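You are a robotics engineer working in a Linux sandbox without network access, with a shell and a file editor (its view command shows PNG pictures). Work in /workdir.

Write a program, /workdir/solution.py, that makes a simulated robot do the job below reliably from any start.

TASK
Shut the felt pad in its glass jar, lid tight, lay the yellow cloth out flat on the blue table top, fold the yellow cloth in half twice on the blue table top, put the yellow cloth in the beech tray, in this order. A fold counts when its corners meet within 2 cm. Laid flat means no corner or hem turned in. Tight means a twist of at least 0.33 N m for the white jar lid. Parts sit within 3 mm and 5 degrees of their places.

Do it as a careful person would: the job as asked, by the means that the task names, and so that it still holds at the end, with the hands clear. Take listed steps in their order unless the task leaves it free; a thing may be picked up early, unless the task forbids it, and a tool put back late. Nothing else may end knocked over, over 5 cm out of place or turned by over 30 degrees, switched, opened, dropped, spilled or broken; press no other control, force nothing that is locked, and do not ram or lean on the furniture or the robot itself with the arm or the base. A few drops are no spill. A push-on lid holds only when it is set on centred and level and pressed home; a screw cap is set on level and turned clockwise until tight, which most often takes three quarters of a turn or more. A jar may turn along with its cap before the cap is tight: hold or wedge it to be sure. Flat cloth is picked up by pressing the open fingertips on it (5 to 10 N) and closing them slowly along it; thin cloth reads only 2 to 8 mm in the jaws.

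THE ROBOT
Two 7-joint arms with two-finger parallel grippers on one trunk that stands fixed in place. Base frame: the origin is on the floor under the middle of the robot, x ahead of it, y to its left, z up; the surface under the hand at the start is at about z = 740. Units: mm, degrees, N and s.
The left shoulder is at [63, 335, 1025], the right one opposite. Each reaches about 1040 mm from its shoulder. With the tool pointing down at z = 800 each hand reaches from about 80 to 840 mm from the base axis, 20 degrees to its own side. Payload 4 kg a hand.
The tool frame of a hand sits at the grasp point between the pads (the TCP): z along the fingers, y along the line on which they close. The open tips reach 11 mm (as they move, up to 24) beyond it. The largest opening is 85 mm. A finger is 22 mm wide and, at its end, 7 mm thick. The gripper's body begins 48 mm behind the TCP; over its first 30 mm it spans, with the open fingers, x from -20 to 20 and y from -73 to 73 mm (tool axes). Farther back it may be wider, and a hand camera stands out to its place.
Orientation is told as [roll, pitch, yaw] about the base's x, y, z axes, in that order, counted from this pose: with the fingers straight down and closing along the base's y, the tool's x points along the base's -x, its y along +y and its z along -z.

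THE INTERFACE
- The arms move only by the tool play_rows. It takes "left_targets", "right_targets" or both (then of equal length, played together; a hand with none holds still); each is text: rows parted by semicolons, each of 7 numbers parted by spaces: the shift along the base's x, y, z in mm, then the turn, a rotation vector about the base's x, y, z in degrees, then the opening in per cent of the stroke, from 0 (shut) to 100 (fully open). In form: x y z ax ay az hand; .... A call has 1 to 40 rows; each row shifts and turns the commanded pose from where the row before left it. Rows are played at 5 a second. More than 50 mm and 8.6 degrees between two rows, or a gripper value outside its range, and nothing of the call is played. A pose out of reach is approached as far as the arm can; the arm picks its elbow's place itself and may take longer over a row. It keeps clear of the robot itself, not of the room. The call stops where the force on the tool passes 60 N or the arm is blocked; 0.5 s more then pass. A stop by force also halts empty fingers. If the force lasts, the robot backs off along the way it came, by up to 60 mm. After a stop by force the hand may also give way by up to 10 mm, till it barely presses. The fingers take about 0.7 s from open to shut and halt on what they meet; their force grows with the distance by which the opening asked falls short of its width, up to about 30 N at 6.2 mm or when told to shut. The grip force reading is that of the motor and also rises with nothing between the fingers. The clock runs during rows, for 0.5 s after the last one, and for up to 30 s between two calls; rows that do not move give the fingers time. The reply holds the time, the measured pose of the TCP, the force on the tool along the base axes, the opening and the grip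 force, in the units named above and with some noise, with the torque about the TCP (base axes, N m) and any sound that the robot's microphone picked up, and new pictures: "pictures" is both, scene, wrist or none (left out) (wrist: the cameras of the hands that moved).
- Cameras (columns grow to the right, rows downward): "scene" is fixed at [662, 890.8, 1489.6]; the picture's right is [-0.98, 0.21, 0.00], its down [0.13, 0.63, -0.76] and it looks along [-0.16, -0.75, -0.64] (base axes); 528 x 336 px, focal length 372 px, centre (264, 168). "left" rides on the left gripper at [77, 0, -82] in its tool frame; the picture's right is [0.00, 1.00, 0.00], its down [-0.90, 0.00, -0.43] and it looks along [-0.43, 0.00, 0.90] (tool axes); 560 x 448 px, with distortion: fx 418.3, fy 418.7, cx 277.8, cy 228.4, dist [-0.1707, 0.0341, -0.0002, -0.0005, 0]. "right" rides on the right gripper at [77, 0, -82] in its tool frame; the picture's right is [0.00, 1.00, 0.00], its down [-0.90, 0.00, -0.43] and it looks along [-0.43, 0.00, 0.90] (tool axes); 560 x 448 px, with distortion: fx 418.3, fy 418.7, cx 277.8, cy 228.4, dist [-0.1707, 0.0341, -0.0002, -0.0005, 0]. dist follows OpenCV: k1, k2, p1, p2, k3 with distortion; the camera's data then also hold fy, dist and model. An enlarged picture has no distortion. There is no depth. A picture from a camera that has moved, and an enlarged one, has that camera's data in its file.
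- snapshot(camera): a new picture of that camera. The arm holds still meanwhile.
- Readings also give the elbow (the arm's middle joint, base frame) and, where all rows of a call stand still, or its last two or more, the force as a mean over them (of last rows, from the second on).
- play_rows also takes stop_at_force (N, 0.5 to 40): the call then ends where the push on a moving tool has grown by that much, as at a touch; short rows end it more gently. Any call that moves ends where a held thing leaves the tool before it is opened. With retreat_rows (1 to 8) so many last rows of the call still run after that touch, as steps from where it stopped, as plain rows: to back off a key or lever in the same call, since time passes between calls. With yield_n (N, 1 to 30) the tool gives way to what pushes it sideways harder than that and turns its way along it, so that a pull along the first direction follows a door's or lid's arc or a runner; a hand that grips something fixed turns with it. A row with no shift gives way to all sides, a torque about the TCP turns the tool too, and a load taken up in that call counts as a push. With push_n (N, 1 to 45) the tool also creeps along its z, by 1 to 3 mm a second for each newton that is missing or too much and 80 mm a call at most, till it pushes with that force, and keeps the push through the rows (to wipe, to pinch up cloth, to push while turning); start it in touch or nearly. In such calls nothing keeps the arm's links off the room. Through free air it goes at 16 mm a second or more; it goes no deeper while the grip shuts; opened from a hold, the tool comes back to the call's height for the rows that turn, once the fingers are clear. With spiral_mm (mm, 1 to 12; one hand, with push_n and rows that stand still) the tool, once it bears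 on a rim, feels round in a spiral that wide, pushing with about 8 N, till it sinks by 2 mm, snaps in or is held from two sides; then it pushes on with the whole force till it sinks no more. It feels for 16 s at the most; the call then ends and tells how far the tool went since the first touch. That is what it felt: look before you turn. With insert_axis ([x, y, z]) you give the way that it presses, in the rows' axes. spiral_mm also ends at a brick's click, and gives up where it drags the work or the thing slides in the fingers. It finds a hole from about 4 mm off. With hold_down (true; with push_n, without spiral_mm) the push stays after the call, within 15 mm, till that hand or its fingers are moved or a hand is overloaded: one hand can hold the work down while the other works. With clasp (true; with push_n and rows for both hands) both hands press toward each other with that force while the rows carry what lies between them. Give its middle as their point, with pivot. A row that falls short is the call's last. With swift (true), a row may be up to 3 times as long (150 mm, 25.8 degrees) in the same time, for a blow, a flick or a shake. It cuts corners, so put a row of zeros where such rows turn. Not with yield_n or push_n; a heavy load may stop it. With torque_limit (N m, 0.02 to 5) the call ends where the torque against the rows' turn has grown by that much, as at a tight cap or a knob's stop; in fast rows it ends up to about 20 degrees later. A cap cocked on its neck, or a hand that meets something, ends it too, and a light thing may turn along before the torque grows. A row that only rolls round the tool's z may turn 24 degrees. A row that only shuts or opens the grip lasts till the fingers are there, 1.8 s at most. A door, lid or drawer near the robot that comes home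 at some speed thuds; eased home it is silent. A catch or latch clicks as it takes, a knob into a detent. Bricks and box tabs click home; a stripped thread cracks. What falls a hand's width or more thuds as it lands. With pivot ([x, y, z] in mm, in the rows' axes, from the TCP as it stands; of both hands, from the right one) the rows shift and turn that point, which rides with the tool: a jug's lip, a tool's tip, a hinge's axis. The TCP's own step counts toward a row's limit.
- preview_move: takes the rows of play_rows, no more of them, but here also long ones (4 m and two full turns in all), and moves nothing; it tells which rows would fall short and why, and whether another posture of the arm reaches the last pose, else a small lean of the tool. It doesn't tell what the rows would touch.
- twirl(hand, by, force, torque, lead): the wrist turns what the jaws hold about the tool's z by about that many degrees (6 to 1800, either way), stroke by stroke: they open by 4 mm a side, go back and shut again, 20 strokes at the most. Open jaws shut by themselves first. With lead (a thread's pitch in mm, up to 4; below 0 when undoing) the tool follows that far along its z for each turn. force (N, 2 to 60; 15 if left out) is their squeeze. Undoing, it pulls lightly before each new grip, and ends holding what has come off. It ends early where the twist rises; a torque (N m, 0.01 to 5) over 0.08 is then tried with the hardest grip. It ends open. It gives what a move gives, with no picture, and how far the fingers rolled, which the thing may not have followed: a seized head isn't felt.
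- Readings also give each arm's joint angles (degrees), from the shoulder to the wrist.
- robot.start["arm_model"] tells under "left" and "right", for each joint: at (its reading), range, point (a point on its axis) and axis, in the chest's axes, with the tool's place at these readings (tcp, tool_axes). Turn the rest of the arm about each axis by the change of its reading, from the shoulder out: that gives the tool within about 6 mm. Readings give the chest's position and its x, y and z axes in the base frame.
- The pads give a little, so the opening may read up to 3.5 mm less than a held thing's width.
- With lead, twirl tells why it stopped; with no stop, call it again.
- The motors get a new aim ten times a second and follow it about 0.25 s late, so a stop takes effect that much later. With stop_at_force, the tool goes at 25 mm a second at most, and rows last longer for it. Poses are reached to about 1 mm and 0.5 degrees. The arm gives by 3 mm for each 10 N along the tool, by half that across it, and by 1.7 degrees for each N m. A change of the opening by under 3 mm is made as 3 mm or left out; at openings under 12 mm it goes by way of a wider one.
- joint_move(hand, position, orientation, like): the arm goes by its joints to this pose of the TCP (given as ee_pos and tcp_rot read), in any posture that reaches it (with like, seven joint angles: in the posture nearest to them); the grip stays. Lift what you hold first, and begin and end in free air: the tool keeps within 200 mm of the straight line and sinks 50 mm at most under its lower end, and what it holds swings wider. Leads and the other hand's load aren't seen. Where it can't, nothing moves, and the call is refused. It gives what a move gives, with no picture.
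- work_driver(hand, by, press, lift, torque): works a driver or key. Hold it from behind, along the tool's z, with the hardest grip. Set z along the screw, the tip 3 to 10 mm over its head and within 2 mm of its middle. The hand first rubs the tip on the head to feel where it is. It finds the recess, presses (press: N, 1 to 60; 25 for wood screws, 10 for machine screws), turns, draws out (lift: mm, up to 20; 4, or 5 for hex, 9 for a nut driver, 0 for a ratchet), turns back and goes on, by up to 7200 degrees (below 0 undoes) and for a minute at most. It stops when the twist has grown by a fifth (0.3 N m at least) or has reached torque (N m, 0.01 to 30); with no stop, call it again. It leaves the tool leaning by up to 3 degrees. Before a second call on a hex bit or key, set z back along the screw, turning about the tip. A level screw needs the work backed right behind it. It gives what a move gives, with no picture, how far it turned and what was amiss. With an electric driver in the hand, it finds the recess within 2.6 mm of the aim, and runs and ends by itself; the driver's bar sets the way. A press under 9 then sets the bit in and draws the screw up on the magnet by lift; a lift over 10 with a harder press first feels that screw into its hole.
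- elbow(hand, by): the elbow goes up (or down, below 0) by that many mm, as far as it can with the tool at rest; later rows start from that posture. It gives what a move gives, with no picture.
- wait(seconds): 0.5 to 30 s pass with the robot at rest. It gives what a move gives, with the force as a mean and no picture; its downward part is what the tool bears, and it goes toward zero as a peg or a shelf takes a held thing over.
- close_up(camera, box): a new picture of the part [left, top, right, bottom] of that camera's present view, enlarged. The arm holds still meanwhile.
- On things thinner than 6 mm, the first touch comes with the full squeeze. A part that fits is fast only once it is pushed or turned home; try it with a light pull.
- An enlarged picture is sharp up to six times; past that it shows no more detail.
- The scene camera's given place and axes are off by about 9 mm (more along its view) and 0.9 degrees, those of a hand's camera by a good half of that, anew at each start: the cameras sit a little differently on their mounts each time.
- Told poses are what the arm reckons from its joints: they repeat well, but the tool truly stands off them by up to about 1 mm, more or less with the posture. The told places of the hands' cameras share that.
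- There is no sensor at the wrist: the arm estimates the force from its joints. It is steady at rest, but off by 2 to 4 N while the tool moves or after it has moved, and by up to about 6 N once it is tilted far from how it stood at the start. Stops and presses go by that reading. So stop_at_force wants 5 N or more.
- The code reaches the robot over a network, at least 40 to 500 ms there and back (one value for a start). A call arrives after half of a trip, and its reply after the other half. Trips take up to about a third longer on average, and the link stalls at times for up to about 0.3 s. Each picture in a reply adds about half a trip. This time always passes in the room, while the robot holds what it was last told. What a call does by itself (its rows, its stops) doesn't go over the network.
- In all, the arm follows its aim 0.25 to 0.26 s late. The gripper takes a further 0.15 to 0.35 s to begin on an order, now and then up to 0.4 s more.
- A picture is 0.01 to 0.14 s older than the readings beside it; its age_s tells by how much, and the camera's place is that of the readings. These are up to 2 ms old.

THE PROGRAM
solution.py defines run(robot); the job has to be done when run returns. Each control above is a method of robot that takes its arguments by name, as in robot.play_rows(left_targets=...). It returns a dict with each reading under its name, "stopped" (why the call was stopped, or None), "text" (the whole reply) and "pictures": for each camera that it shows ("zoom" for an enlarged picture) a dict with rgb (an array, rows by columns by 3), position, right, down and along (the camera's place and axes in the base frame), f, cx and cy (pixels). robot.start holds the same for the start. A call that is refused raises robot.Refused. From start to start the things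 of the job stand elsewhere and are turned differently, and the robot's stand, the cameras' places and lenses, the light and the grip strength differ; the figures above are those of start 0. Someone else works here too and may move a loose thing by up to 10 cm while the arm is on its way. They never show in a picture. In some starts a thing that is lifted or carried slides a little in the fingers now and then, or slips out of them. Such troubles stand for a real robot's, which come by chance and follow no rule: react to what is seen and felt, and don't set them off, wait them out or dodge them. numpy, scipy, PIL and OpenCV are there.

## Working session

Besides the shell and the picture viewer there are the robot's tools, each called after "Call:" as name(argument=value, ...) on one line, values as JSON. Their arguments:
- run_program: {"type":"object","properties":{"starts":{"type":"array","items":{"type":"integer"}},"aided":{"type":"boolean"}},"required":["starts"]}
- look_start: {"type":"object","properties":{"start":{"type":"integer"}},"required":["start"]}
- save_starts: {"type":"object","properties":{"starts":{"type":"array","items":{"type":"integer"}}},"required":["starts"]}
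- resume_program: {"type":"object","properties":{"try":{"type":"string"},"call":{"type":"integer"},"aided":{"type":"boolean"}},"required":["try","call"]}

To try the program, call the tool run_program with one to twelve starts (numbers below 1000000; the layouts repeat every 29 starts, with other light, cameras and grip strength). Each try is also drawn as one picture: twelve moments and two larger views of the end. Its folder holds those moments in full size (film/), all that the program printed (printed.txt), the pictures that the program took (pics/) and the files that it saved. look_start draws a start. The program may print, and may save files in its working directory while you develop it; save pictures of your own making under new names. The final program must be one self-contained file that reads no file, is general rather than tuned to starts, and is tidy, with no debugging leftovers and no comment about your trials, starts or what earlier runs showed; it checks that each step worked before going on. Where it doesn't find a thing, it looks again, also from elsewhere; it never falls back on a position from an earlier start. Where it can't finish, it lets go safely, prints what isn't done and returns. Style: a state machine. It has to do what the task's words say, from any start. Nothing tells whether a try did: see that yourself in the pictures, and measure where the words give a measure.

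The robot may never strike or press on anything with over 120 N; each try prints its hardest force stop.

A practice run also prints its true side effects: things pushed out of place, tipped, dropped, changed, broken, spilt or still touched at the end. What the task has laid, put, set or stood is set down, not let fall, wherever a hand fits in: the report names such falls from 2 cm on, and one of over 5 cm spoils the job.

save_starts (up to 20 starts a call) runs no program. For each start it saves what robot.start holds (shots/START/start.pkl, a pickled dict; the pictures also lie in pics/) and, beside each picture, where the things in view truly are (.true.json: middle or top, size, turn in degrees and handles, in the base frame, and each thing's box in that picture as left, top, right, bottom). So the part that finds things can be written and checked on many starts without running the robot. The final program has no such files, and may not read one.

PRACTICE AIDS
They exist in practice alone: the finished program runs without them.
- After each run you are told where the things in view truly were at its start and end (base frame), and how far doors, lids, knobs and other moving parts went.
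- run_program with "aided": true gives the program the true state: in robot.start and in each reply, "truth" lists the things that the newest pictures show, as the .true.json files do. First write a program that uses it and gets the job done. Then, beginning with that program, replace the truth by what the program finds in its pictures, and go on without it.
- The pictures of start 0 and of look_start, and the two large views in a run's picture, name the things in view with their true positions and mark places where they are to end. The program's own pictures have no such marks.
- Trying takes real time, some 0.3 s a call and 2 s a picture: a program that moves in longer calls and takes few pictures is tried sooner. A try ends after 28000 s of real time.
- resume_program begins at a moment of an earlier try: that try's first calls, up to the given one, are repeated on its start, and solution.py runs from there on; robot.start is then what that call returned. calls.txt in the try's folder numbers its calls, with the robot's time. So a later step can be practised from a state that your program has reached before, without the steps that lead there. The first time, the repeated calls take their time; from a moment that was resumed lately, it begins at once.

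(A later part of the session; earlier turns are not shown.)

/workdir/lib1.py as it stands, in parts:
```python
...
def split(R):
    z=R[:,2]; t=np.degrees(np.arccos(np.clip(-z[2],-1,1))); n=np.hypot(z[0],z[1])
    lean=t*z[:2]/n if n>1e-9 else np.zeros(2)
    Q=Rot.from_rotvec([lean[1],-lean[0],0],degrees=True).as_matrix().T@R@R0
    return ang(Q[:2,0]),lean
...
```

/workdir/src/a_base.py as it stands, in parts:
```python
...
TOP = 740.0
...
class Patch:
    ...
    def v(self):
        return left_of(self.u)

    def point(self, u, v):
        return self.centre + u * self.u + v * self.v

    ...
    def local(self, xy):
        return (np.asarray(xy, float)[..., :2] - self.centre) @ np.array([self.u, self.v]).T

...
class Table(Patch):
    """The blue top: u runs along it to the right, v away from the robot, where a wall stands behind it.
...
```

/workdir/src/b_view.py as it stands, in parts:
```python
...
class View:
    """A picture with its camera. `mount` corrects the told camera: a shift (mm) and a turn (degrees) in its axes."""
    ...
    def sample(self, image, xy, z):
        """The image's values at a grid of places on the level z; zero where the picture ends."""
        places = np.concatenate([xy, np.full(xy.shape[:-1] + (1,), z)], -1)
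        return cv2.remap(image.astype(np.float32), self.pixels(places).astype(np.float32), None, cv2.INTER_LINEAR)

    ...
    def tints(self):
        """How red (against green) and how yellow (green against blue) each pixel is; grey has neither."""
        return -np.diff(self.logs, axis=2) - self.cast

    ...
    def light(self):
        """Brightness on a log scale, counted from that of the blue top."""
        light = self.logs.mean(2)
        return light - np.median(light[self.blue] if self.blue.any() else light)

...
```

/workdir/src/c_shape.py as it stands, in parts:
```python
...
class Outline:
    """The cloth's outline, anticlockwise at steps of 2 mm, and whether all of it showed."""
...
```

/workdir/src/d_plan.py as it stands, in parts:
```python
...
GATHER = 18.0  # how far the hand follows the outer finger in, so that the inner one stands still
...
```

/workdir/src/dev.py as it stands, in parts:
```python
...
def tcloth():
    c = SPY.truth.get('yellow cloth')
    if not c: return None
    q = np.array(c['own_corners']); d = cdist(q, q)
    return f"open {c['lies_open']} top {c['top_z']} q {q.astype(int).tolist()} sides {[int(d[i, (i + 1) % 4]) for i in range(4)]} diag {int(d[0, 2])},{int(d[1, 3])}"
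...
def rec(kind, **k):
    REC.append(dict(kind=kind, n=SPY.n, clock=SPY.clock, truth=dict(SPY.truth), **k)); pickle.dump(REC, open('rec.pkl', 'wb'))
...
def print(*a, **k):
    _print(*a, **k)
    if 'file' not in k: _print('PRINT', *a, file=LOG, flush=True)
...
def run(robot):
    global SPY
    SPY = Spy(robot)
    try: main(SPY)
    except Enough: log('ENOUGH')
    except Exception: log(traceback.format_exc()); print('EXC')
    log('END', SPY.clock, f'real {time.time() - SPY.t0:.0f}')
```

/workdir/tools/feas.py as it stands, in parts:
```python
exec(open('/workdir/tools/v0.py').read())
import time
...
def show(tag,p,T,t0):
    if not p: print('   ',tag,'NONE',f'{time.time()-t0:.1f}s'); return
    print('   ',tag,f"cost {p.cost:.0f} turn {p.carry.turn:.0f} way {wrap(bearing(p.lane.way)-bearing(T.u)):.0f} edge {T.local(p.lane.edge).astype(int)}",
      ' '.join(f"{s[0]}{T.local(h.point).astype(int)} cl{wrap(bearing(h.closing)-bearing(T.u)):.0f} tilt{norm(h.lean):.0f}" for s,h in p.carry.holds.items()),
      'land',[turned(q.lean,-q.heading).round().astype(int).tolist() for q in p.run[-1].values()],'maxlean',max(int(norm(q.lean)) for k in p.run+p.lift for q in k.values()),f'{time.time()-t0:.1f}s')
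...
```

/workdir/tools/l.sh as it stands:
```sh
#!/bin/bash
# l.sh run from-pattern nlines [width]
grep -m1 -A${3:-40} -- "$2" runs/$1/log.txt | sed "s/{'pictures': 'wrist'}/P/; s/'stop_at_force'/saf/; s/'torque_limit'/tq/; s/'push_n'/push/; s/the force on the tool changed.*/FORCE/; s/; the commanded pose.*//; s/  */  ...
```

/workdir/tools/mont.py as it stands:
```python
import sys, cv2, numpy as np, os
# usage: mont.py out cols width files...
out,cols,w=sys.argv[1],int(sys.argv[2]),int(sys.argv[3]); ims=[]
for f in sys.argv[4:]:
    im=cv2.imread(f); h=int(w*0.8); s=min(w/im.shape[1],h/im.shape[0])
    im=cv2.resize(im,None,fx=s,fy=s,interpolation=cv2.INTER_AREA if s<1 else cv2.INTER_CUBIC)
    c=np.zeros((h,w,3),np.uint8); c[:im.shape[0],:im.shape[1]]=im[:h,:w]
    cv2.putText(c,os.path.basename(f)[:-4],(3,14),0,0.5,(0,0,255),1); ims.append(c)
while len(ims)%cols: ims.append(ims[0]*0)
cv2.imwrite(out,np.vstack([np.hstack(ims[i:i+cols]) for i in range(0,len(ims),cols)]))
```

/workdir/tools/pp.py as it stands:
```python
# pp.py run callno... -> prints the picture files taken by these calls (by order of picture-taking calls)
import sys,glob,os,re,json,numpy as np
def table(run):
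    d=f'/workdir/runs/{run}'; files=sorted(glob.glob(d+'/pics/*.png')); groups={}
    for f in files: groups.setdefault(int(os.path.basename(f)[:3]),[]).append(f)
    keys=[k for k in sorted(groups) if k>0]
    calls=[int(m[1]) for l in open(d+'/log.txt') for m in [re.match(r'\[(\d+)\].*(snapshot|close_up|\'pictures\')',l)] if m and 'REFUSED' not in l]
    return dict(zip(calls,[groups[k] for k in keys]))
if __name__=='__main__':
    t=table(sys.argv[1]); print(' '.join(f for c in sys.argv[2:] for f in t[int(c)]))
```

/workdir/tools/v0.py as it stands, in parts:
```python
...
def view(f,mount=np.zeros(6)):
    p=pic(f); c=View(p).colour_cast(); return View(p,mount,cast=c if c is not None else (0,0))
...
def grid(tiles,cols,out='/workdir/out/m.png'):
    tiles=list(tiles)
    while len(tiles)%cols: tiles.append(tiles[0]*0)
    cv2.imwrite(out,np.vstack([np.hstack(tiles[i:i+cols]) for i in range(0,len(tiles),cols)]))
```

```bash
cd /workdir; for s in 0 14 11 10; do echo == $s; grep -E "STATE|LOOK|PLAN|PRINT|DISC|spiral|SPOT shut|REFUSED|Trace" -A0 runs/020_start$s/log.txt | grep -v "^--" | sed "s/{'pictures': 'wrist'}/P/; s/  */ /g; s/\[ /[/g; s/ F\[.*//; s/ q \[.*//" | cut -c1-150 | awk '/^STATE/{printf "\n%s %s", $2,$4; next}{printf "\n %s",$0}' | grep -v "^$" | tail -n +8; done;  grep -h -A1 spiral runs/020_*/log.txt | cut -c1-330
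```

```text
== 0
  DISC jar within 4.0 score 0.48 err [-1.9 1.4]
pad t=103.2
lid t=103.2
  DISC jar within 22.0 score 0.55 err [-2.5 0.3]
 [36] 141.5s 3r screw_lid_on<lid {'push_n': 8.0, 'spiral_mm': 4.0} |l [451.4 191.2 816.4] h70 l[0 0]
tighten t=169.8
  SPOT shut jar gone 1.9 err [-1.4 0.9] jar [453.0, 192.0, 770.0] yaw -162.0 tilt 0 lid [453.0, 192.0, 796.0] yaw 174.0 tilt 0
park t=235.7
  SPOT shut jar gone 0.9 err [-1.3 0.6] jar [452.0, 192.0, 770.0] yaw 178.0 tilt 0 lid [452.0, 192.0, 796.0] yaw 130.0 tilt 0
  SPOT shut jar gone 0.9 err [-2.2 0.5] jar [452.0, 192.0, 770.0] yaw 178.0 tilt 0 lid [452.0, 192.0, 796.0] yaw 130.0 tilt 0
flatten t=257.6
  LOOK share 0.255 whole True flat False sides [248. 194. 154. 185.] miss None TRUE open 0.27 top 806.0
  PLAN fold False span 195->370.0 cost 56 turn 18 way -90 edge [-129 165] l[-136 19] cl38 tilt0 r[48 -39] cl170 tilt0
flatten t=307.6
  LOOK share 0.441 whole True flat False sides [369. 52. 414. 258.] miss None TRUE open 0.45 top 776.0
  PLAN fold False span 263->0.0 cost 11 turn -41 way 90 edge [-88 -173] l[-278 -158] cl17 tilt0 r[-80 14] cl-136 tilt0
flatten t=350.4
  LOOK share 0.758 whole True flat False sides [343. 280. 371. 263.] miss None TRUE open 0.74 top 766.0
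  PLAN fold False span 341->0.0 cost 51 turn -4 way -90 edge [-89 151] l[-248 -85] cl91 tilt0 r[91 -59] cl105 tilt0
flatten t=396.1
  LOOK share 0.963 whole True flat False sides [370. 325. 375. 319.] miss None TRUE open 0.97 top 764.0
  PLAN fold False span 257->0.0 cost 13 turn -2 way 90 edge [-85 -219] l[-157 100] cl-76 tilt0 r[99 107] cl-87 tilt0
flatten t=443.6
== 14
  DISC jar within 4.0 score 0.52 err [1.6 0.4]
pad t=109.2
lid t=109.2
  DISC jar within 22.0 score 0.68 err [1.7 0.6]
 [37] 146.0s 3r screw_lid_on<lid {'push_n': 8.0, 'spiral_mm': 4.0} |l [721.3 264. 815.9] h55 l[0 0]
tighten t=179.3
  SPOT shut jar gone 1.0 err [0.6 -0. ] jar [726.0, 262.0, 770.0] yaw 22.0 tilt 0 lid [726.0, 262.0, 796.0] yaw 111.0 tilt 0
park t=245.2
  SPOT shut jar gone 2.1 err [1.3 -0.1] jar [725.0, 260.0, 770.0] yaw 15.0 tilt 0 lid [725.0, 260.0, 796.0] yaw 79.0 tilt 0
  SPOT shut jar gone 0.7 err [0.6 -0.2] jar [725.0, 260.0, 770.0] yaw 15.0 tilt 0 lid [725.0, 260.0, 796.0] yaw 79.0 tilt 0
flatten t=267.9
  LOOK share 0.265 whole True flat False sides [228. 187. 202. 138.] miss None TRUE open 0.26 top 804.0
  PLAN fold False span 161->370.0 cost 76 turn 34 way -90 edge [-87 165] l[-99 43] cl62 tilt0 r[34 -46] cl140 tilt0
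flatten t=320.2
  LOOK share 0.408 whole True flat False sides [300. 307. 133. 280.] miss None TRUE open 0.41 top 793.0
  PLAN fold False span 100->0.0 cost 93 turn -66 way 90 edge [-58 -188] l[-139 -44] cl60 tilt0 r[-99 46] cl-100 tilt48
 PRINT flatten: the cloth is not where it was
flatten t=344.0
  LOOK share 0.407 whole True flat False sides [300. 306. 127. 286.] miss None TRUE open 0.41 top 793.0
  PLAN fold False span 100->0.0 cost 93 turn -69 way 90 edge [-59 -188] l[-139 -44] cl60 tilt0 r[-102 48] cl-104 tilt48
 PRINT flatten: the cloth is not where it was
flatten t=367.9
  LOOK share 0.407 whole True flat False sides [300. 307. 124. 289.] miss None TRUE open 0.41 top 793.0
  PLAN fold False span 99->0.0 cost 93 turn -69 way 90 edge [-58 -188] l[-138 -44] cl59 tilt0 r[-102 48] cl-102 tilt48
 PRINT flatten: the cloth is not where it was
flatten t=390.9
  LOOK share 0.407 whole True flat False sides [286. 300. 307. 128.] miss None TRUE open 0.41 top 793.0
  PLAN fold False span 0->0.0 cost 46 turn -64 way 0 edge [-290 -50] l[-76 49] cl-71 tilt8
flatten t=433.5
== 11
  DISC jar within 4.0 score 0.50 err [-0.6 0.8]
pad t=104.9
lid t=104.9
  DISC jar within 22.0 score 0.60 err [-1. 0.7]
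tighten t=156.2
  SPOT shut jar gone 1.9 err [-0.9 0. ] jar [521.0, -344.0, 770.0] yaw -86.0 tilt 0 lid [521.0, -344.0, 796.0] yaw 127.0 tilt 0
park t=216.5
  SPOT shut jar gone 1.5 err [0.1 0.2] jar [519.0, -343.0, 770.0] yaw -91.0 tilt 0 lid [519.0, -343.0, 796.0] yaw 96.0 tilt 0
  SPOT shut jar gone 0.6 err [0.3 -0.4] jar [519.0, -343.0, 770.0] yaw -91.0 tilt 0 lid [519.0, -343.0, 796.0] yaw 96.0 tilt 0
flatten t=237.5
  LOOK share 0.209 whole True flat False sides [206. 140. 221. 184.] miss None TRUE open 0.21 top 812.0
  PLAN fold False span 182->370.0 cost 99 turn -59 way -180 edge [24 -18] l[70 -66] cl140 tilt48 r[-84 26] cl-46 tilt0
flatten t=290.6
  LOOK share 0.420 whole True flat False sides [367. 220. 340. 75.] miss None TRUE open 0.41 top 777.0
  PLAN fold False span 260->370.0 cost 81 turn -20 way 0 edge [-306 -18] l[-183 -123] cl149 tilt16 r[-272 121] cl-43 tilt0
flatten t=343.7
  LOOK share 0.341 whole True flat False sides [345. 144. 390. 49.] miss None TRUE open 0.35 top 778.0
  PLAN fold False span 0->0.0 cost 38 turn -53 way -180 edge [24 -49] r[-203 104] cl98 tilt0
flatten t=392.5
  LOOK share 0.306 whole True flat False sides [295. 120. 227. 225.] miss None TRUE open 0.31 top 789.0
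  PLAN fold False span 62->0.0 cost 137 turn -62 way -180 edge [24 -98] l[-234 -116] cl151 tilt16 r[-289 -87] cl5 tilt48
flatten t=442.4
== 10
  DISC jar within 4.0 score 0.47 err [0. 0.7]
pad t=119.8
lid t=119.8
  DISC jar within 22.0 score 0.61 err [-0.2 0.1]
 [43] 157.0s 3r screw_lid_on<lid {'push_n': 8.0, 'spiral_mm': 4.0} |l [372.9 597.8 816.6] h102 l[0 0]
tighten t=186.3
  SPOT shut jar gone 0.4 err [-0.3 0.5] jar [372.0, 597.0, 770.0] yaw -97.0 tilt 0 lid [372.0, 597.0, 796.0] yaw -132.0 tilt 0
park t=252.2
  SPOT shut jar gone 1.0 err [0.4 0.1] jar [372.0, 598.0, 770.0] yaw -111.0 tilt 0 lid [372.0, 598.0, 796.0] yaw -166.0 tilt 0
 PRINT park: the shut jar does not show where it was
search t=261.9
park t=271.1
  SPOT shut jar gone 1.4 err [0.3 0.1] jar [372.0, 598.0, 770.0] yaw -111.0 tilt 0 lid [372.0, 598.0, 796.0] yaw -166.0 tilt 0
 PRINT park: the shut jar does not show where it was
search t=283.1
park t=292.2
  SPOT shut jar gone 1.5 err [0.4 0.2] jar [372.0, 598.0, 770.0] yaw -111.0 tilt 0 lid [372.0, 598.0, 796.0] yaw -166.0 tilt 0
 PRINT park: the shut jar does not show where it was
search t=303.9
park t=313.0
  SPOT shut jar gone 1.5 err [0.3 0. ] jar [372.0, 598.0, 770.0] yaw -111.0 tilt 0 lid [372.0, 598.0, 796.0] yaw -166.0 tilt 0
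 PRINT park: the shut jar does not show where it was
search t=324.8
 PRINT Not done: the cloth has not lain flat; the cloth is not folded twice; the cloth is not in the tray
[36] 141.5s 3r screw_lid_on<lid {'push_n': 8.0, 'spiral_mm': 4.0} |l [451.4 191.2 816.4] h70 l[0 0] F[ 2.9 -0.3  8.9] Mz0.08 gap 58.2/29
      ! the left tool went since the first touch: [-0.2, 0.2, 0.1]
--
[43] 157.0s 3r screw_lid_on<lid {'push_n': 8.0, 'spiral_mm': 4.0} |l [372.9 597.8 816.6] h102 l[0 0] F[1.9 2.2 6.2] Mz-0.05 gap 58.9/25
      ! the left tool went since the first touch: [-0.1, -0.1, 0.1]
--
[37] 146.0s 3r screw_lid_on<lid {'push_n': 8.0, 'spiral_mm': 4.0} |l [721.3 264.  815.9] h55 l[0 0] F[-0.4  0.8  2.2] Mz0.0 gap 58.0/40
      ! the left tool went since the first touch: [-5.0, 2.6, -6.8] | stopped in row 3 (left hand): it sank and bears again, or is held from two sides; the commanded pose is now the measured one
```

```bash
cd /workdir; cat > tools/show.py <<'E'
# show.py run[:from[:to]] ... : top views of the looks with the plans
exec(open('/workdir/tools/v0.py').read())
def tile(r,plan,name,W=int(os.environ.get('W',300))):
    T=Table(*r['top']); v=View(r['view']['picture'],r['view']['mount'],r['view']['cast'])
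    sc=560/W; O=Outline(r['points']); c=T.point(T.local(O.middle)[0],0); H=int(520/sc)
    uu,vv=np.meshgrid((np.arange(W)-W/2)*sc,(H/2-np.arange(H))*sc); xy=c+uu[...,None]*T.u+vv[...,None]*T.v
    im=np.clip(v.sample(v.picture['rgb'],xy,TOP+2)*1.35,0,255).astype(np.uint8)[:,:,::-1].copy()
    px=lambda p:(int((p[:2]-c)@T.u/sc+W/2),int(H/2-(p[:2]-c)@T.v/sc))
    t=r['truth'].get('yellow cloth')
    if t:
        for p in np.array(t['own_corners']): cv2.circle(im,px(p),5,(0,0,255) if p[2]<748 else (255,0,255),1)
    if plan:
        for s,(p,cl) in plan['holds'].items():
            cv2.line(im,px(p-cl*(GATHER+25)),px(p+cl*(25-GATHER)),(255,255,255),1); cv2.putText(im,s[0],px(p),0,0.45,(0,255,0),1)
        cv2.arrowedLine(im,px(plan['edge']),px(plan['edge']+plan['way']*50),(255,255,0),1)
    cv2.putText(im,f"{name} n{r['n']} {O.share:.2f}"+(' S' if plan and plan['span'] else '')+(' F' if plan and plan['fold'] else ''),(2,12),0,0.42,(255,255,255),1)
    return im
if __name__=='__main__':
    tiles=[]
    for a in sys.argv[1:]:
        run,*rng=a.split(':'); R=pickle.load(open(f'/workdir/runs/{run}/rec.pkl','rb'))
        L=[(r,R[i+1] if i+1<len(R) and R[i+1]['kind']=='plan' else None) for i,r in enumerate(R) if r['kind']=='look']
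        L=L[int(rng[0]) if rng and rng[0] else 0:int(rng[1]) if len(rng)>1 else None]
        tiles+=[tile(r,p,run.split('start')[1]) for r,p in L]
    grid(tiles,int(os.environ.get('C',5)))
E
C=4 W=380 python tools/show.py 020_start0 020_start14:0:2 020_start11; grep -B6 -m1 "PRINT park" runs/020_start10/log.txt | cut -c1-150
```

```text
[66] 241.5s 13r tighten<tighten  |r [348.1 528.6 905. ] h72 l[22 67] F[-0.3  0.1  1.1] Mz-0.07 gap 85.2/0
[67] 252.2s joint_move swing<tighten  |r [ 416.9 -499.9 1060.4] h-25 l[0 0] F[ 0.4  0.5 -0.6] Mz-0.13 gap 85.2/0
STATE park n=67 t=252.2 real=328
[68] 255.2s 9r travel<take {'pictures': 'wrist'} |l [372.  597.3 883.3] h40 l[0 0] F[ 0.   1.3 -0.9] Mz0.11 gap 85.2/0
  SPOT shut jar gone 1.0 err [0.4 0.1] jar [372.0, 598.0, 770.0] yaw -111.0 tilt 0 lid [372.0, 598.0, 796.0] yaw -166.0 tilt 0
[69] 257.4s 5r take<park {'pictures': 'wrist'} |l [372.5 597.8 834.3] h40 l[0 0] F[-1.  -0.2 -1.8] Mz0.05 gap 79.0/0
PRINT park: the shut jar does not show where it was
```

View /workdir/out/m.png

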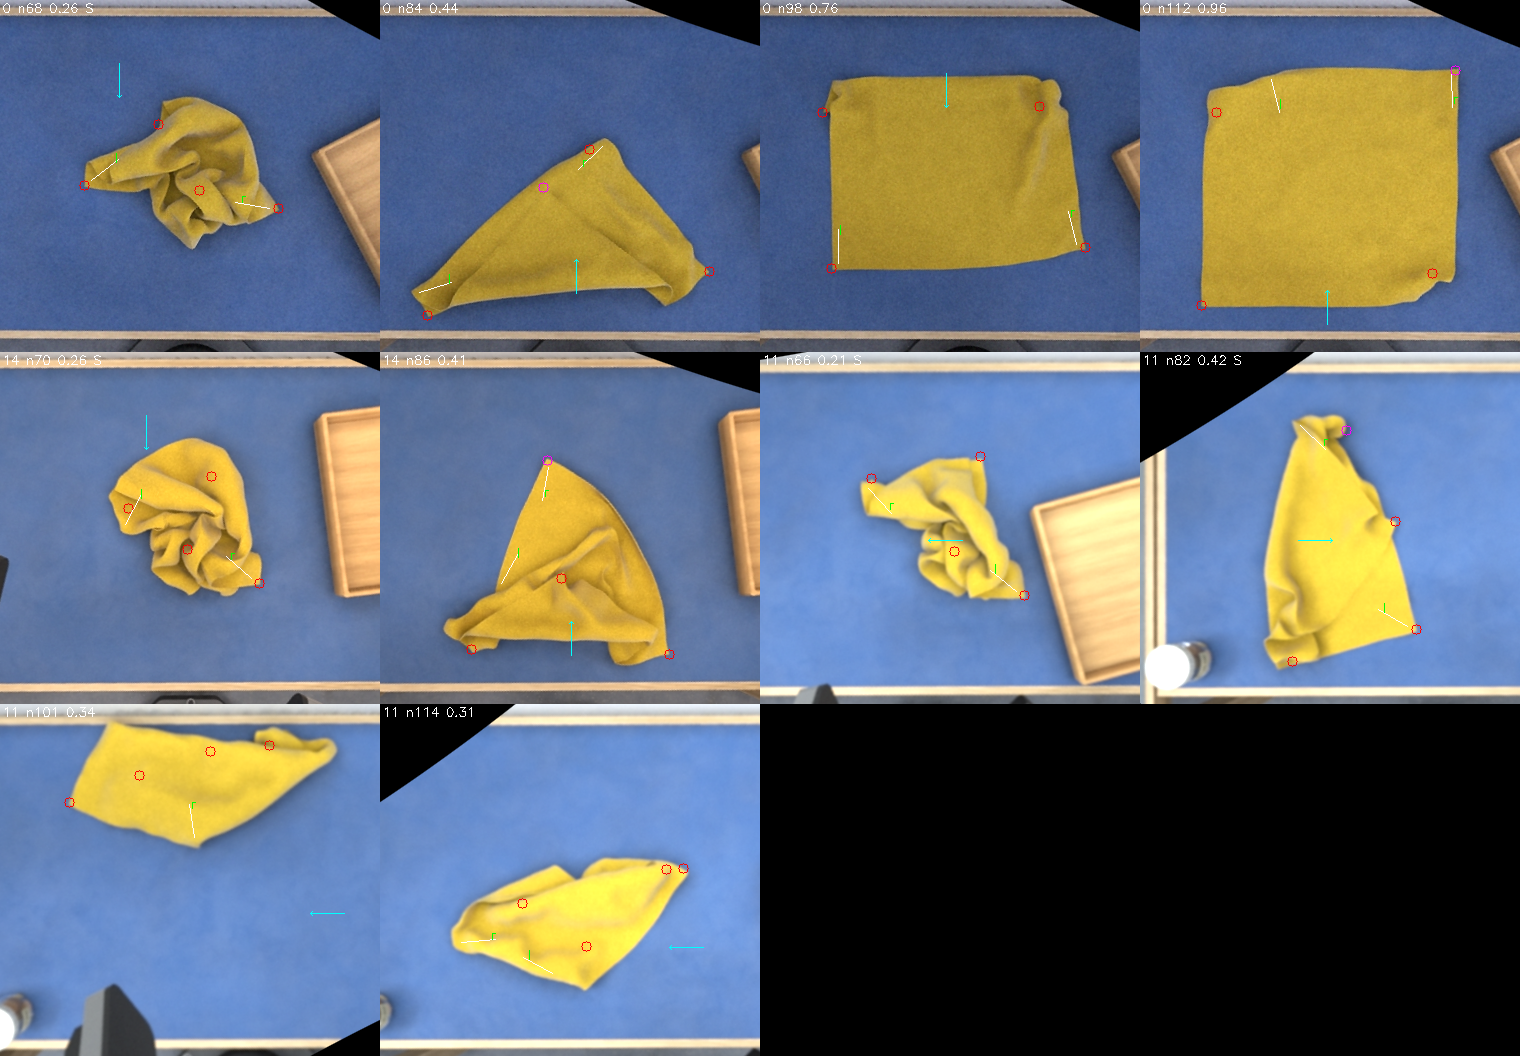

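```bash
cd /workdir; tools/l.sh 020_start0 "share 0.758" 16 250; W=760 C=2 python tools/show.py 020_start0:2:4
```

```text
 LOOK share 0.758 whole True flat False sides [343. 280. 371. 263.] miss None TRUE open 0.74 top 766.0 q [[697, -36, 741], [489, -104, 741], [457, 269, 741], [688, 283, 745]] sides [218, 374, 231, 319] diag 388,435
 PLAN fold False span 341->0.0 cost 51 turn -4 way -90 edge [-89 151] l[-248 -85] cl91 tilt0 r[91 -59] cl105 tilt0
[99] 365.9s 22r travel<pinch P |l [490.2 258.2 857.3] h91 l[0 0] F[0.1 0.6 -1.2] Mz0.12 gap 50.6/0 |r [517.3 -86.2 857.3] h105 l[0 0] F[0.8 -0.9 1.7] Mz-0.13 gap 50.6/0
[100] 368.1s 3r pinch<lay_down |l [490. 258.5 774.5] h91 l[0 0] F[1.4 1. 0.7] Mz0.18 gap 50.6/0 |r [517.3 -84.1 775.5] h105 l[0 0] F[0.6 -0.7 1.7] Mz-0.24 gap 50.6/0
[101] 370.3s 7r pinch<lay_down {push: 8.0} |l [490.7 259. 762.2] h91 l[0 0] F[-1.1 3. 8. ] Mz0.06 gap 51.2/2 |r [517.5 -85. 762.6] h105 l[0 0] F[0.7 -0.7 1.8] Mz0.08 gap 50.6/0
[102] 377.6s 8r pinch<lay_down {push: 8.0} |l [510.4 258.8 765.5] h91 l[0 0] F[1.7 2. 9.8] Mz0.0 gap 2.6/29 |r [535. -79. 765.5] h104 l[0 0] F[-0.5 -2.8 6.9] Mz-0.07 gap 3.8/6
[103] 380.5s 10r follow<lay_down |l [482.5 165.3 1120.1] h86 l[0 0] F[2.8 1.7 -0.5] Mz-0.06 gap 2.6/30 |r [485.6 -177. 1120.2] h100 l[0 0] F[-1.2 -1.8 0.7] Mz0.06 gap 2.6/30
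[104] 383.3s 9r follow<lay_down |l [780.6 273.2 1121.9] h86 l[24 -1] F[1.5 -0.2 -2.1] Mz-0.01 gap 2.6/29 |r [777.2 -71.6 1119.5] h100 l[35 7] F[0.6 -1.9 0.8] Mz0.07 gap 2.6/30
[105] 384.9s wait lay_down<spread_out {'seconds': 0.8}
[106] 388.9s 15r follow<lay_down |l [485. 271.5 789.2] h87 l[0 0] F[2.7 1.3 0.5] Mz0.01 gap 2.6/29 |r [486.2 -69.3 790.4] h100 l[0 0] F[0.5 -2.4 -0.7] Mz-0.08 gap 2.6/30
[107] 390.7s 4r follow<lay_down |l [454.8 270.8 769.5] h87 l[0 0] F[1. -0.2 0.1] Mz0.09 gap 2.6/29 |r [456. -69.4 769.1] h100 l[0 0] F[1.1 -2. 1.5] Mz-0.04 gap 2.6/30
[108] 392.3s 4r release<lay_down {push: 4.0} |l [455.3 270.4 765.8] h87 l[0 0] F[-1. 0.8 5. ] Mz0.02 gap 2.6/30 |r [456.2 -69.7 767.3] h100 l[0 0] F[0.4 -0.8 2.6] Mz0.03 gap 2.6/30
[109] 394.7s 8r release<lay_down {push: 4.0} |l [430.5 272.4 762.7] h86 l[0 0] F[3.1 2.5 5.1] Mz0.02 gap 50.6/0 |r [431.2 -73.7 763.1] h100 l[0 0] F[1.7 -0.4 2. ] Mz-0.07 gap 50.6/0
[110] 396.1s 3r release<lay_down |l [429.5 272.5 851. ] h86 l[0 0] F[1.2 0.3 -0.3] Mz-0.02 gap 49.9/0 |r [431.6 -74.1 852.9] h100 l[0 0] F[-1. -0.1 0.1] Mz-0.22 gap 50.6/0
STATE flatten n=110 t=396.1 real=808
[111] 400.7s 18r travel<look |r [415.6 -499.3 1059.3] h-25 l[0 0] F[0.6 -1.3 -0.5] Mz-0.06 gap 85.1/0
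[112] 405.5s 20r travel<look P |l [466.3 149.4 1245.3] h-25 l[26 -12] F[0.9 0.5 -0.1] Mz-0.05 gap 85.1/0
```

View /workdir/out/m.png

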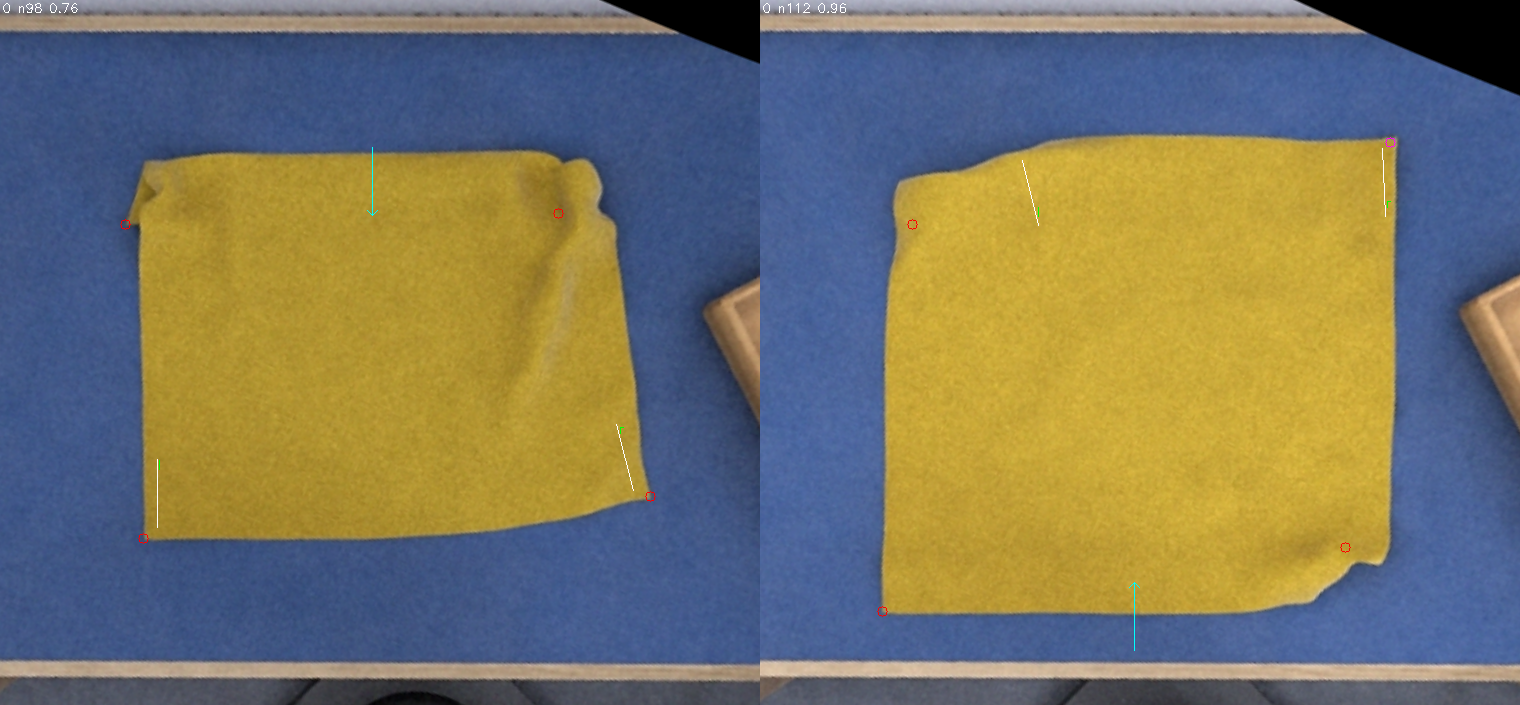

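```bash
cd /workdir; tools/l.sh 020_start11 "share 0.420" 20 230; python tools/mont.py out/m.png 3 480 $(python tools/pp.py 020_start10 68 69) $(python tools/pp.py 020_start14 87)
```

```text
 LOOK share 0.420 whole True flat False sides [367. 220. 340. 75.] miss None TRUE open 0.41 top 777.0 q [[418, -360, 741], [515, -198, 742], [551, -452, 743], [697, -496, 760]] sides [188, 256, 153, 310] diag 161,349
 PLAN fold False span 260->370.0 cost 81 turn -20 way 0 edge [-306 -18] l[-183 -123] cl149 tilt16 r[-272 121] cl-43 tilt0
[83] 309.1s 24r travel<pinch P |l [454.5 -352.8 857.3] h-76 l[4 -15] F[-2. 2.5 2.1] Mz0.01 gap 50.0/0 |r [724.3 -453.3 856.1] h92 l[0 0] F[-1.4 0. 0.8] Mz0.11 gap 50.3/0
[84] 311.5s 3r pinch<lay_down |l [454.6 -351.9 778.5] h-76 l[4 -15] F[-0.5 1.9 1.2] Mz0.02 gap 50.0/0 |r [724.6 -454.8 775.6] h92 l[0 0] F[-0.4 -2. 0.3] Mz0.2 gap 50.3/0
[85] 313.8s 7r pinch<lay_down {push: 8.0} |l [454.4 -352.2 763.9] h-76 l[4 -16] F[-2. 2.4 3.8] Mz0.29 gap 50.0/1 |r [724.6 -455.3 763.4] h92 l[0 0] F[-0.9 -1. 5.8] Mz0.29 gap 50.7/1
[86] 316.8s 8r pinch<lay_down {push: 8.0} |l [472. -348.5 766.8] h-76 l[4 -16] F[-2.4 2.9 8.3] Mz-0.03 gap 1.4/34 |r [708.5 -455.2 766.6] h91 l[0 0] F[0.2 -0.3 8.1] Mz0.1 gap 11.6/33
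[87] 319.8s 11r follow<lay_down |l [422. -234. 1149.4] h-96 l[-2 -24] F[-1.5 1.8 0.2] Mz0.09 gap 0.7/34 |r [602.6 -421.9 1146.6] h72 l[-1 0] F[0.1 -0.6 1. ] Mz0.13 gap 11.6/31
[88] 321.5s 2r follow<stretch |l [422. -237.9 1151.4] h-96 l[-2 -18] F[-1.1 1.3 1.3] Mz0.26 gap 0.7/34 |r [600.8 -418.9 1151.9] h72 l[11 -4] F[0. -1.8 0.4] Mz-0.12 gap 11.6/32
 ! left hand out of reach, approached as far as the arm can: row 2 (row 2: joint 4 at its end (1 is at the shoulder); short by 5.0 mm and 6.0 degrees)
[89] 325.2s 14r stretch<lay_down {saf: 5.0} |l [384.7 -203.2 1153.8] h-96 l[-1 -12] F[2.6 -0.7 0.1] Mz-0.02 gap 1.4/34 |r [638.1 -460.1 1152.3] h72 l[12 -4] F[-3.3 1.7 0.4] Mz0.17 gap 11.6/32
[90] 327.6s 5r follow<lay_down |l [530.4 -168.2 1155.7] h-96 l[9 -25] F[-3.4 1.6 2.3] Mz0.36 gap 0.0/27 |r [783.2 -431.9 1150.6] h71 l[27 4] F[-0.2 -2.2 1.7] Mz0.37 gap 11.6/31
 ! stopped in row 5 (left hand): the held thing left the tool
[91] 328.7s 1r follow<lay_down |l [531. -169.1 1154.5] h-96 l[9 -25] F[-2.3 0.6 2.5] Mz0.28 gap 0.0/27 |r [781.8 -431.3 1150.5] h71 l[27 4] F[0.1 -1.9 1.7] Mz0.17 gap 11.6/32
 ! stopped in row 1 (left hand): the held thing left the tool
[92] 329.7s 1r follow<lay_down |l [531. -169.1 1154.5] h-96 l[9 -25] F[-2.5 0.5 2.6] Mz0.29 gap 0.0/27 |r [781.8 -431.3 1150.4] h71 l[27 4] F[0.2 -1.9 1.6] Mz0.18 gap 11.6/31
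[93] 331.4s wait lay_down<spread_out {'seconds': 0.8}
[94] 335.7s 17r follow<lay_down |l [299. -404.9 792.9] h-96 l[-3 -24] F[-1.5 1.2 0.8] Mz0.09 gap 0.0/27 |r [556.2 -662.6 789.5] h72 l[0 0] F[0.1 0.2 0.9] Mz0.01 gap 11.6/31
[95] 337.3s 4r follow<lay_down |l [276.3 -424.2 771.1] h-96 l[-3 -24] F[-1.4 1.3 1.9] Mz0.2 gap 0.0/28 |r [532.8 -685.2 768.9] h71 l[0 0] F[0.7 -0.6 0.6] Mz0.18 gap 11.6/32
[96] 339.0s 4r release<lay_down {push: 4.0} |l [276.6 -424.2 767.9] h-96 l[-3 -24] F[-1.1 2.6 1.3] Mz0.21 gap 0.0/28 |r [533.1 -685.4 766.6] h72 l[0 0] F[-0.1 -0.7 3.9] Mz0.25 gap 11.6/32
[97] 341.5s 8r release<lay_down {push: 4.0} |l [252. -422.9 763.7] h-96 l[-2 -24] F[0.5 3.6 3.5] Mz0.09 gap 50.7/1 |r [556.4 -693.7 762.8] h71 l[0 0] F[-1.8 -0.8 3.7] Mz0.04 gap 50.3/0
[98] 343.7s 3r release<lay_down |l [251.9 -423.2 851. ] h-96 l[-3 -24] F[-0.6 2.3 1. ] Mz-0.06 gap 50.3/0 |r [556.5 -693.3 851.7] h72 l[0 0] F[-0.6 -0.5 0.6] Mz0.15 gap 50.3/0
```

View /workdir/out/m.png

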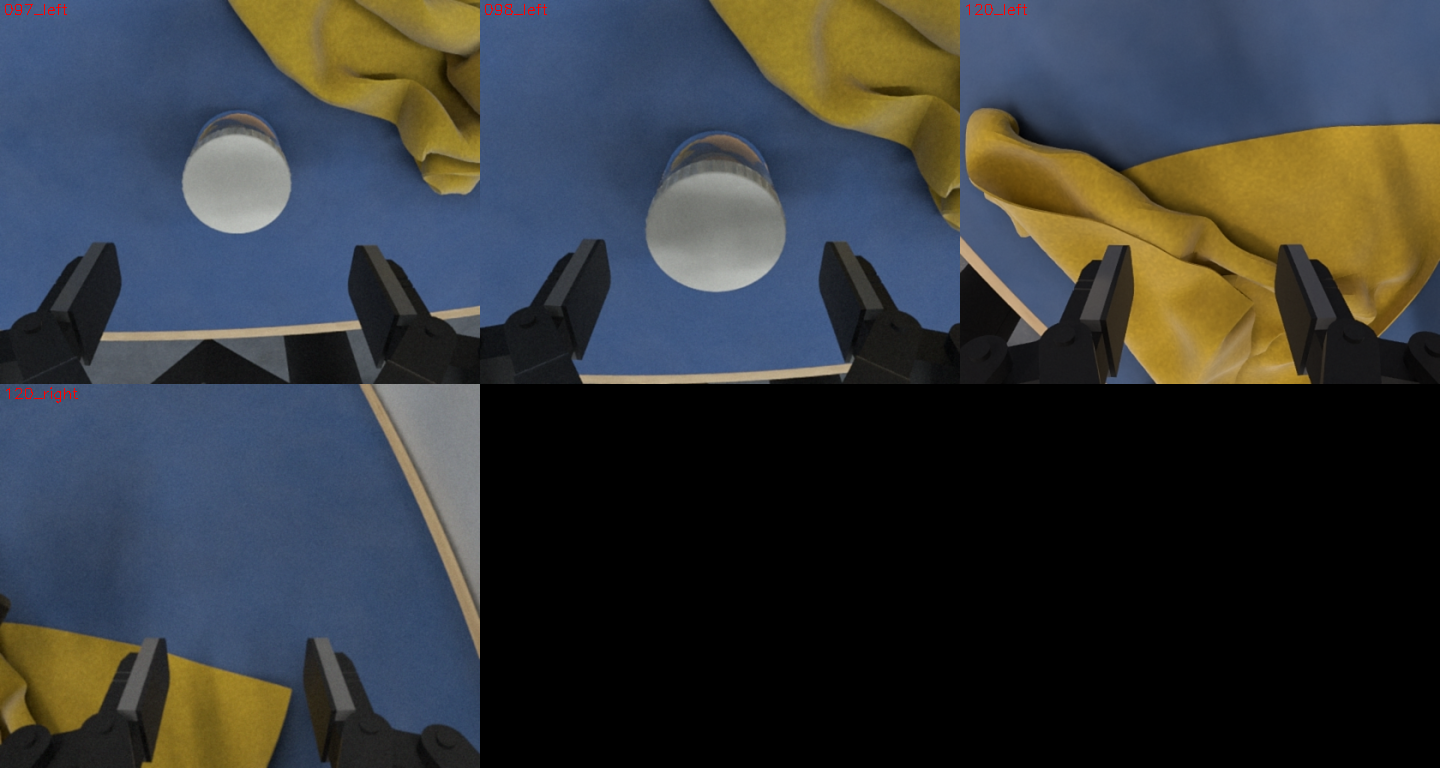

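```bash
cd /workdir; for s in 0 14 11; do grep -B4 -A2 -m1 "stretch<lay_down" runs/020_start$s/log.txt | sed "s/{'pictures': 'wrist'}/P/; s/  */ /g; s/\[ /[/g; s/ h-\?[0-9]* l\[[^]]*\]//g; s/Mz[^ ]* //g" | cut -c1-190; done
cat > /tmp/t.py <<'E'
exec(open('/workdir/tools/v0.py').read())
for f,pts in (('020_start10/pics/098_left.png',[(275,265),(275,320),(85,380),(470,340),(500,420)]),('018_start0/pics/049_left.png',[(265,330),(180,330),(130,380),(390,370)])):
    v=view('/workdir/runs/'+f); print([ (round(float(v.light[y,x]),2), v.tints[y,x].round(2).tolist()) for x,y in pts])
E
python /tmp/t.py
```

```text
[71] 274.9s 7r pinch<lay_down {'push_n': 8.0} |l [605.2 160.9 762.8] F[0.1 1.2 8.3] gap 49.6/0 |r [552.3 -54.2 764.3] F[-1.7 -0.4 5.4] gap 50.9/1
[72] 282.1s 8r pinch<lay_down {'push_n': 8.0} |l [614.8 147.7 766.7] F[-1.7 3. 8.1] gap 3.8/29 |r [556.2 -35.5 769. ] F[1.7 -0.8 7.2] gap 3.8/9
[73] 285.4s 12r follow<lay_down |l [484.5 93.1 1148.9] F[1.3 1. -1.7] gap 3.8/30 |r [484.9 -104.6 1147.1] F[-0.1 -0.5 -1.4] gap 3.5/8
[74] 286.9s 3r follow<stretch |l [485.4 92. 1151.6] F[0.6 2.3 0.6] gap 3.8/30 |r [479.4 -98.3 1152.2] F[0.1 -2.8 -0.9] gap 3.5/7
[75] 292.1s 22r stretch<lay_down {'stop_at_force': 5.0} |l [485. 168.2 1154.3] F[1.2 -1.6 -0.3] gap 3.8/30 |r [479.9 -175.3 1151.9] F[1.4 1.1 0.2] gap 3.5/8
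 ! stopped in row 21 (left hand): the force on the tool changed by as much as was asked; the commanded pose now lies on the row's line, as far along as the tool got
[76] 294.9s 10r follow<lay_down |l [793.8 314.3 1150.1] F[2.3 1.3 -1.7] gap 3.8/30 |r [787.2 -32.3 1144.5] F[1. 0.1 -0.8] gap 3.5/8
[73] 285.0s 7r pinch<lay_down {'push_n': 8.0} |l [723.9 119.7 763.8] F[-0.9 0.8 6.5] gap 50.3/2 |r [637.4 -33.9 764.4] F[-1.4 1.8 6.6] gap 50.8/2
[74] 292.4s 8r pinch<lay_down {'push_n': 8.0} |l [739.1 110.9 767.8] F[0.3 -0.6 7.8] gap 2.4/39 |r [648.9 -22. 768.8] F[-1.8 -0.6 7.9] gap 6.8/8
[75] 296.0s 13r follow<lay_down |l [584.4 80.1 1146.3] F[-1.7 1. -0.3] gap 2.4/40 |r [587.9 -87.9 1147.3] F[-1.4 0.1 0.1] gap 3.6/40
[76] 299.3s 2r follow<stretch |l [589.4 78.6 1151.3] F[-0.6 -0.5 0.4] gap 2.4/40 |r [589.4 -82.2 1150.8] F[-1.9 -0.2 0.6] gap 3.6/40
[77] 303.1s 27r stretch<lay_down {'stop_at_force': 5.0} |l [591.6 124.6 1155.5] F[-0.8 -1.3 -0.5] gap 2.4/39 |r [589.7 -129. 1153.5] F[-2.8 2.7 -0.2] gap 3.6/40
 ! stopped in row 14 (right hand): the force on the tool changed by as much as was asked; the commanded pose now lies on the row's line, as far along as the tool got
[78] 306.4s 9r follow<lay_down |l [887.7 223. 1143. ] F[0.3 -0.6 -1. ] gap 2.0/40 |r [884.5 -22.7 1141.9] F[-2.4 1.8 0.9] gap 3.6/40
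[70] 263.7s 8r pinch<lay_down {'push_n': 8.0} |l [329.4 -554.6 768.4] F[-3.7 2.3 7.5] gap 8.5/14 |r [508.1 -519.6 771.7] F[0.3 -0.8 7.8] gap 5.4/24
[71] 268.3s 19r follow<lay_down |l [435.5 -258.8 1142.7] F[-2.4 3.3 0.6] gap 6.1/5 |r [576.2 -393. 1148.2] F[-0.4 -0.7 0.8] gap 3.7/34
[72] 270.1s 2r follow<stretch |l [436.6 -262.1 1145.9] F[-1.7 1.2 -0.1] gap 6.1/5 |r [575.3 -388.6 1152.6] F[-0.4 -1.4 0.3] gap 3.7/34
 ! left hand out of reach, approached as far as the arm can: row 2 (row 2: joint 4 at its end (1 is at the shoulder); short by 7.0 mm and 6.0 degrees)
[73] 274.6s 24r stretch<lay_down {'stop_at_force': 5.0} |l [393.7 -220.9 1151.5] F[1. -0.9 0.6] gap 6.1/6 |r [619.2 -432.2 1152.3] F[-3. 1.5 0.1] gap 3.7/34
 ! stopped in row 18 (left hand): the force on the tool changed by as much as was asked; the commanded pose now lies on the row's line, as far along as the tool got
[74] 277.3s 9r follow<lay_down |l [266.1 -470.1 1149.1] F[1.3 -0.6 0.9] gap 6.1/5 |r [471.1 -702.9 1153.3] F[-1.3 2.8 0.5] gap 3.7/34
[(0.36, [-0.009999999776482582, -0.0]), (0.69, [-0.009999999776482582, -0.0]), (-1.12, [-0.09000000357627869, -0.10999999940395355]), (-1.18, [0.05999999865889549, 0.14000000059604645]), (-0.95, [-0.029999999329447746, 0.03999999910593033])]
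[(0.51, [-0.019999999552965164, -0.009999999776482582]), (0.37, [-0.019999999552965164, 0.009999999776482582]), (-1.1, [-0.10000000149011612, -0.23000000417232513]), (-0.98, [-0.10999999940395355, -0.12999999523162842])]
```

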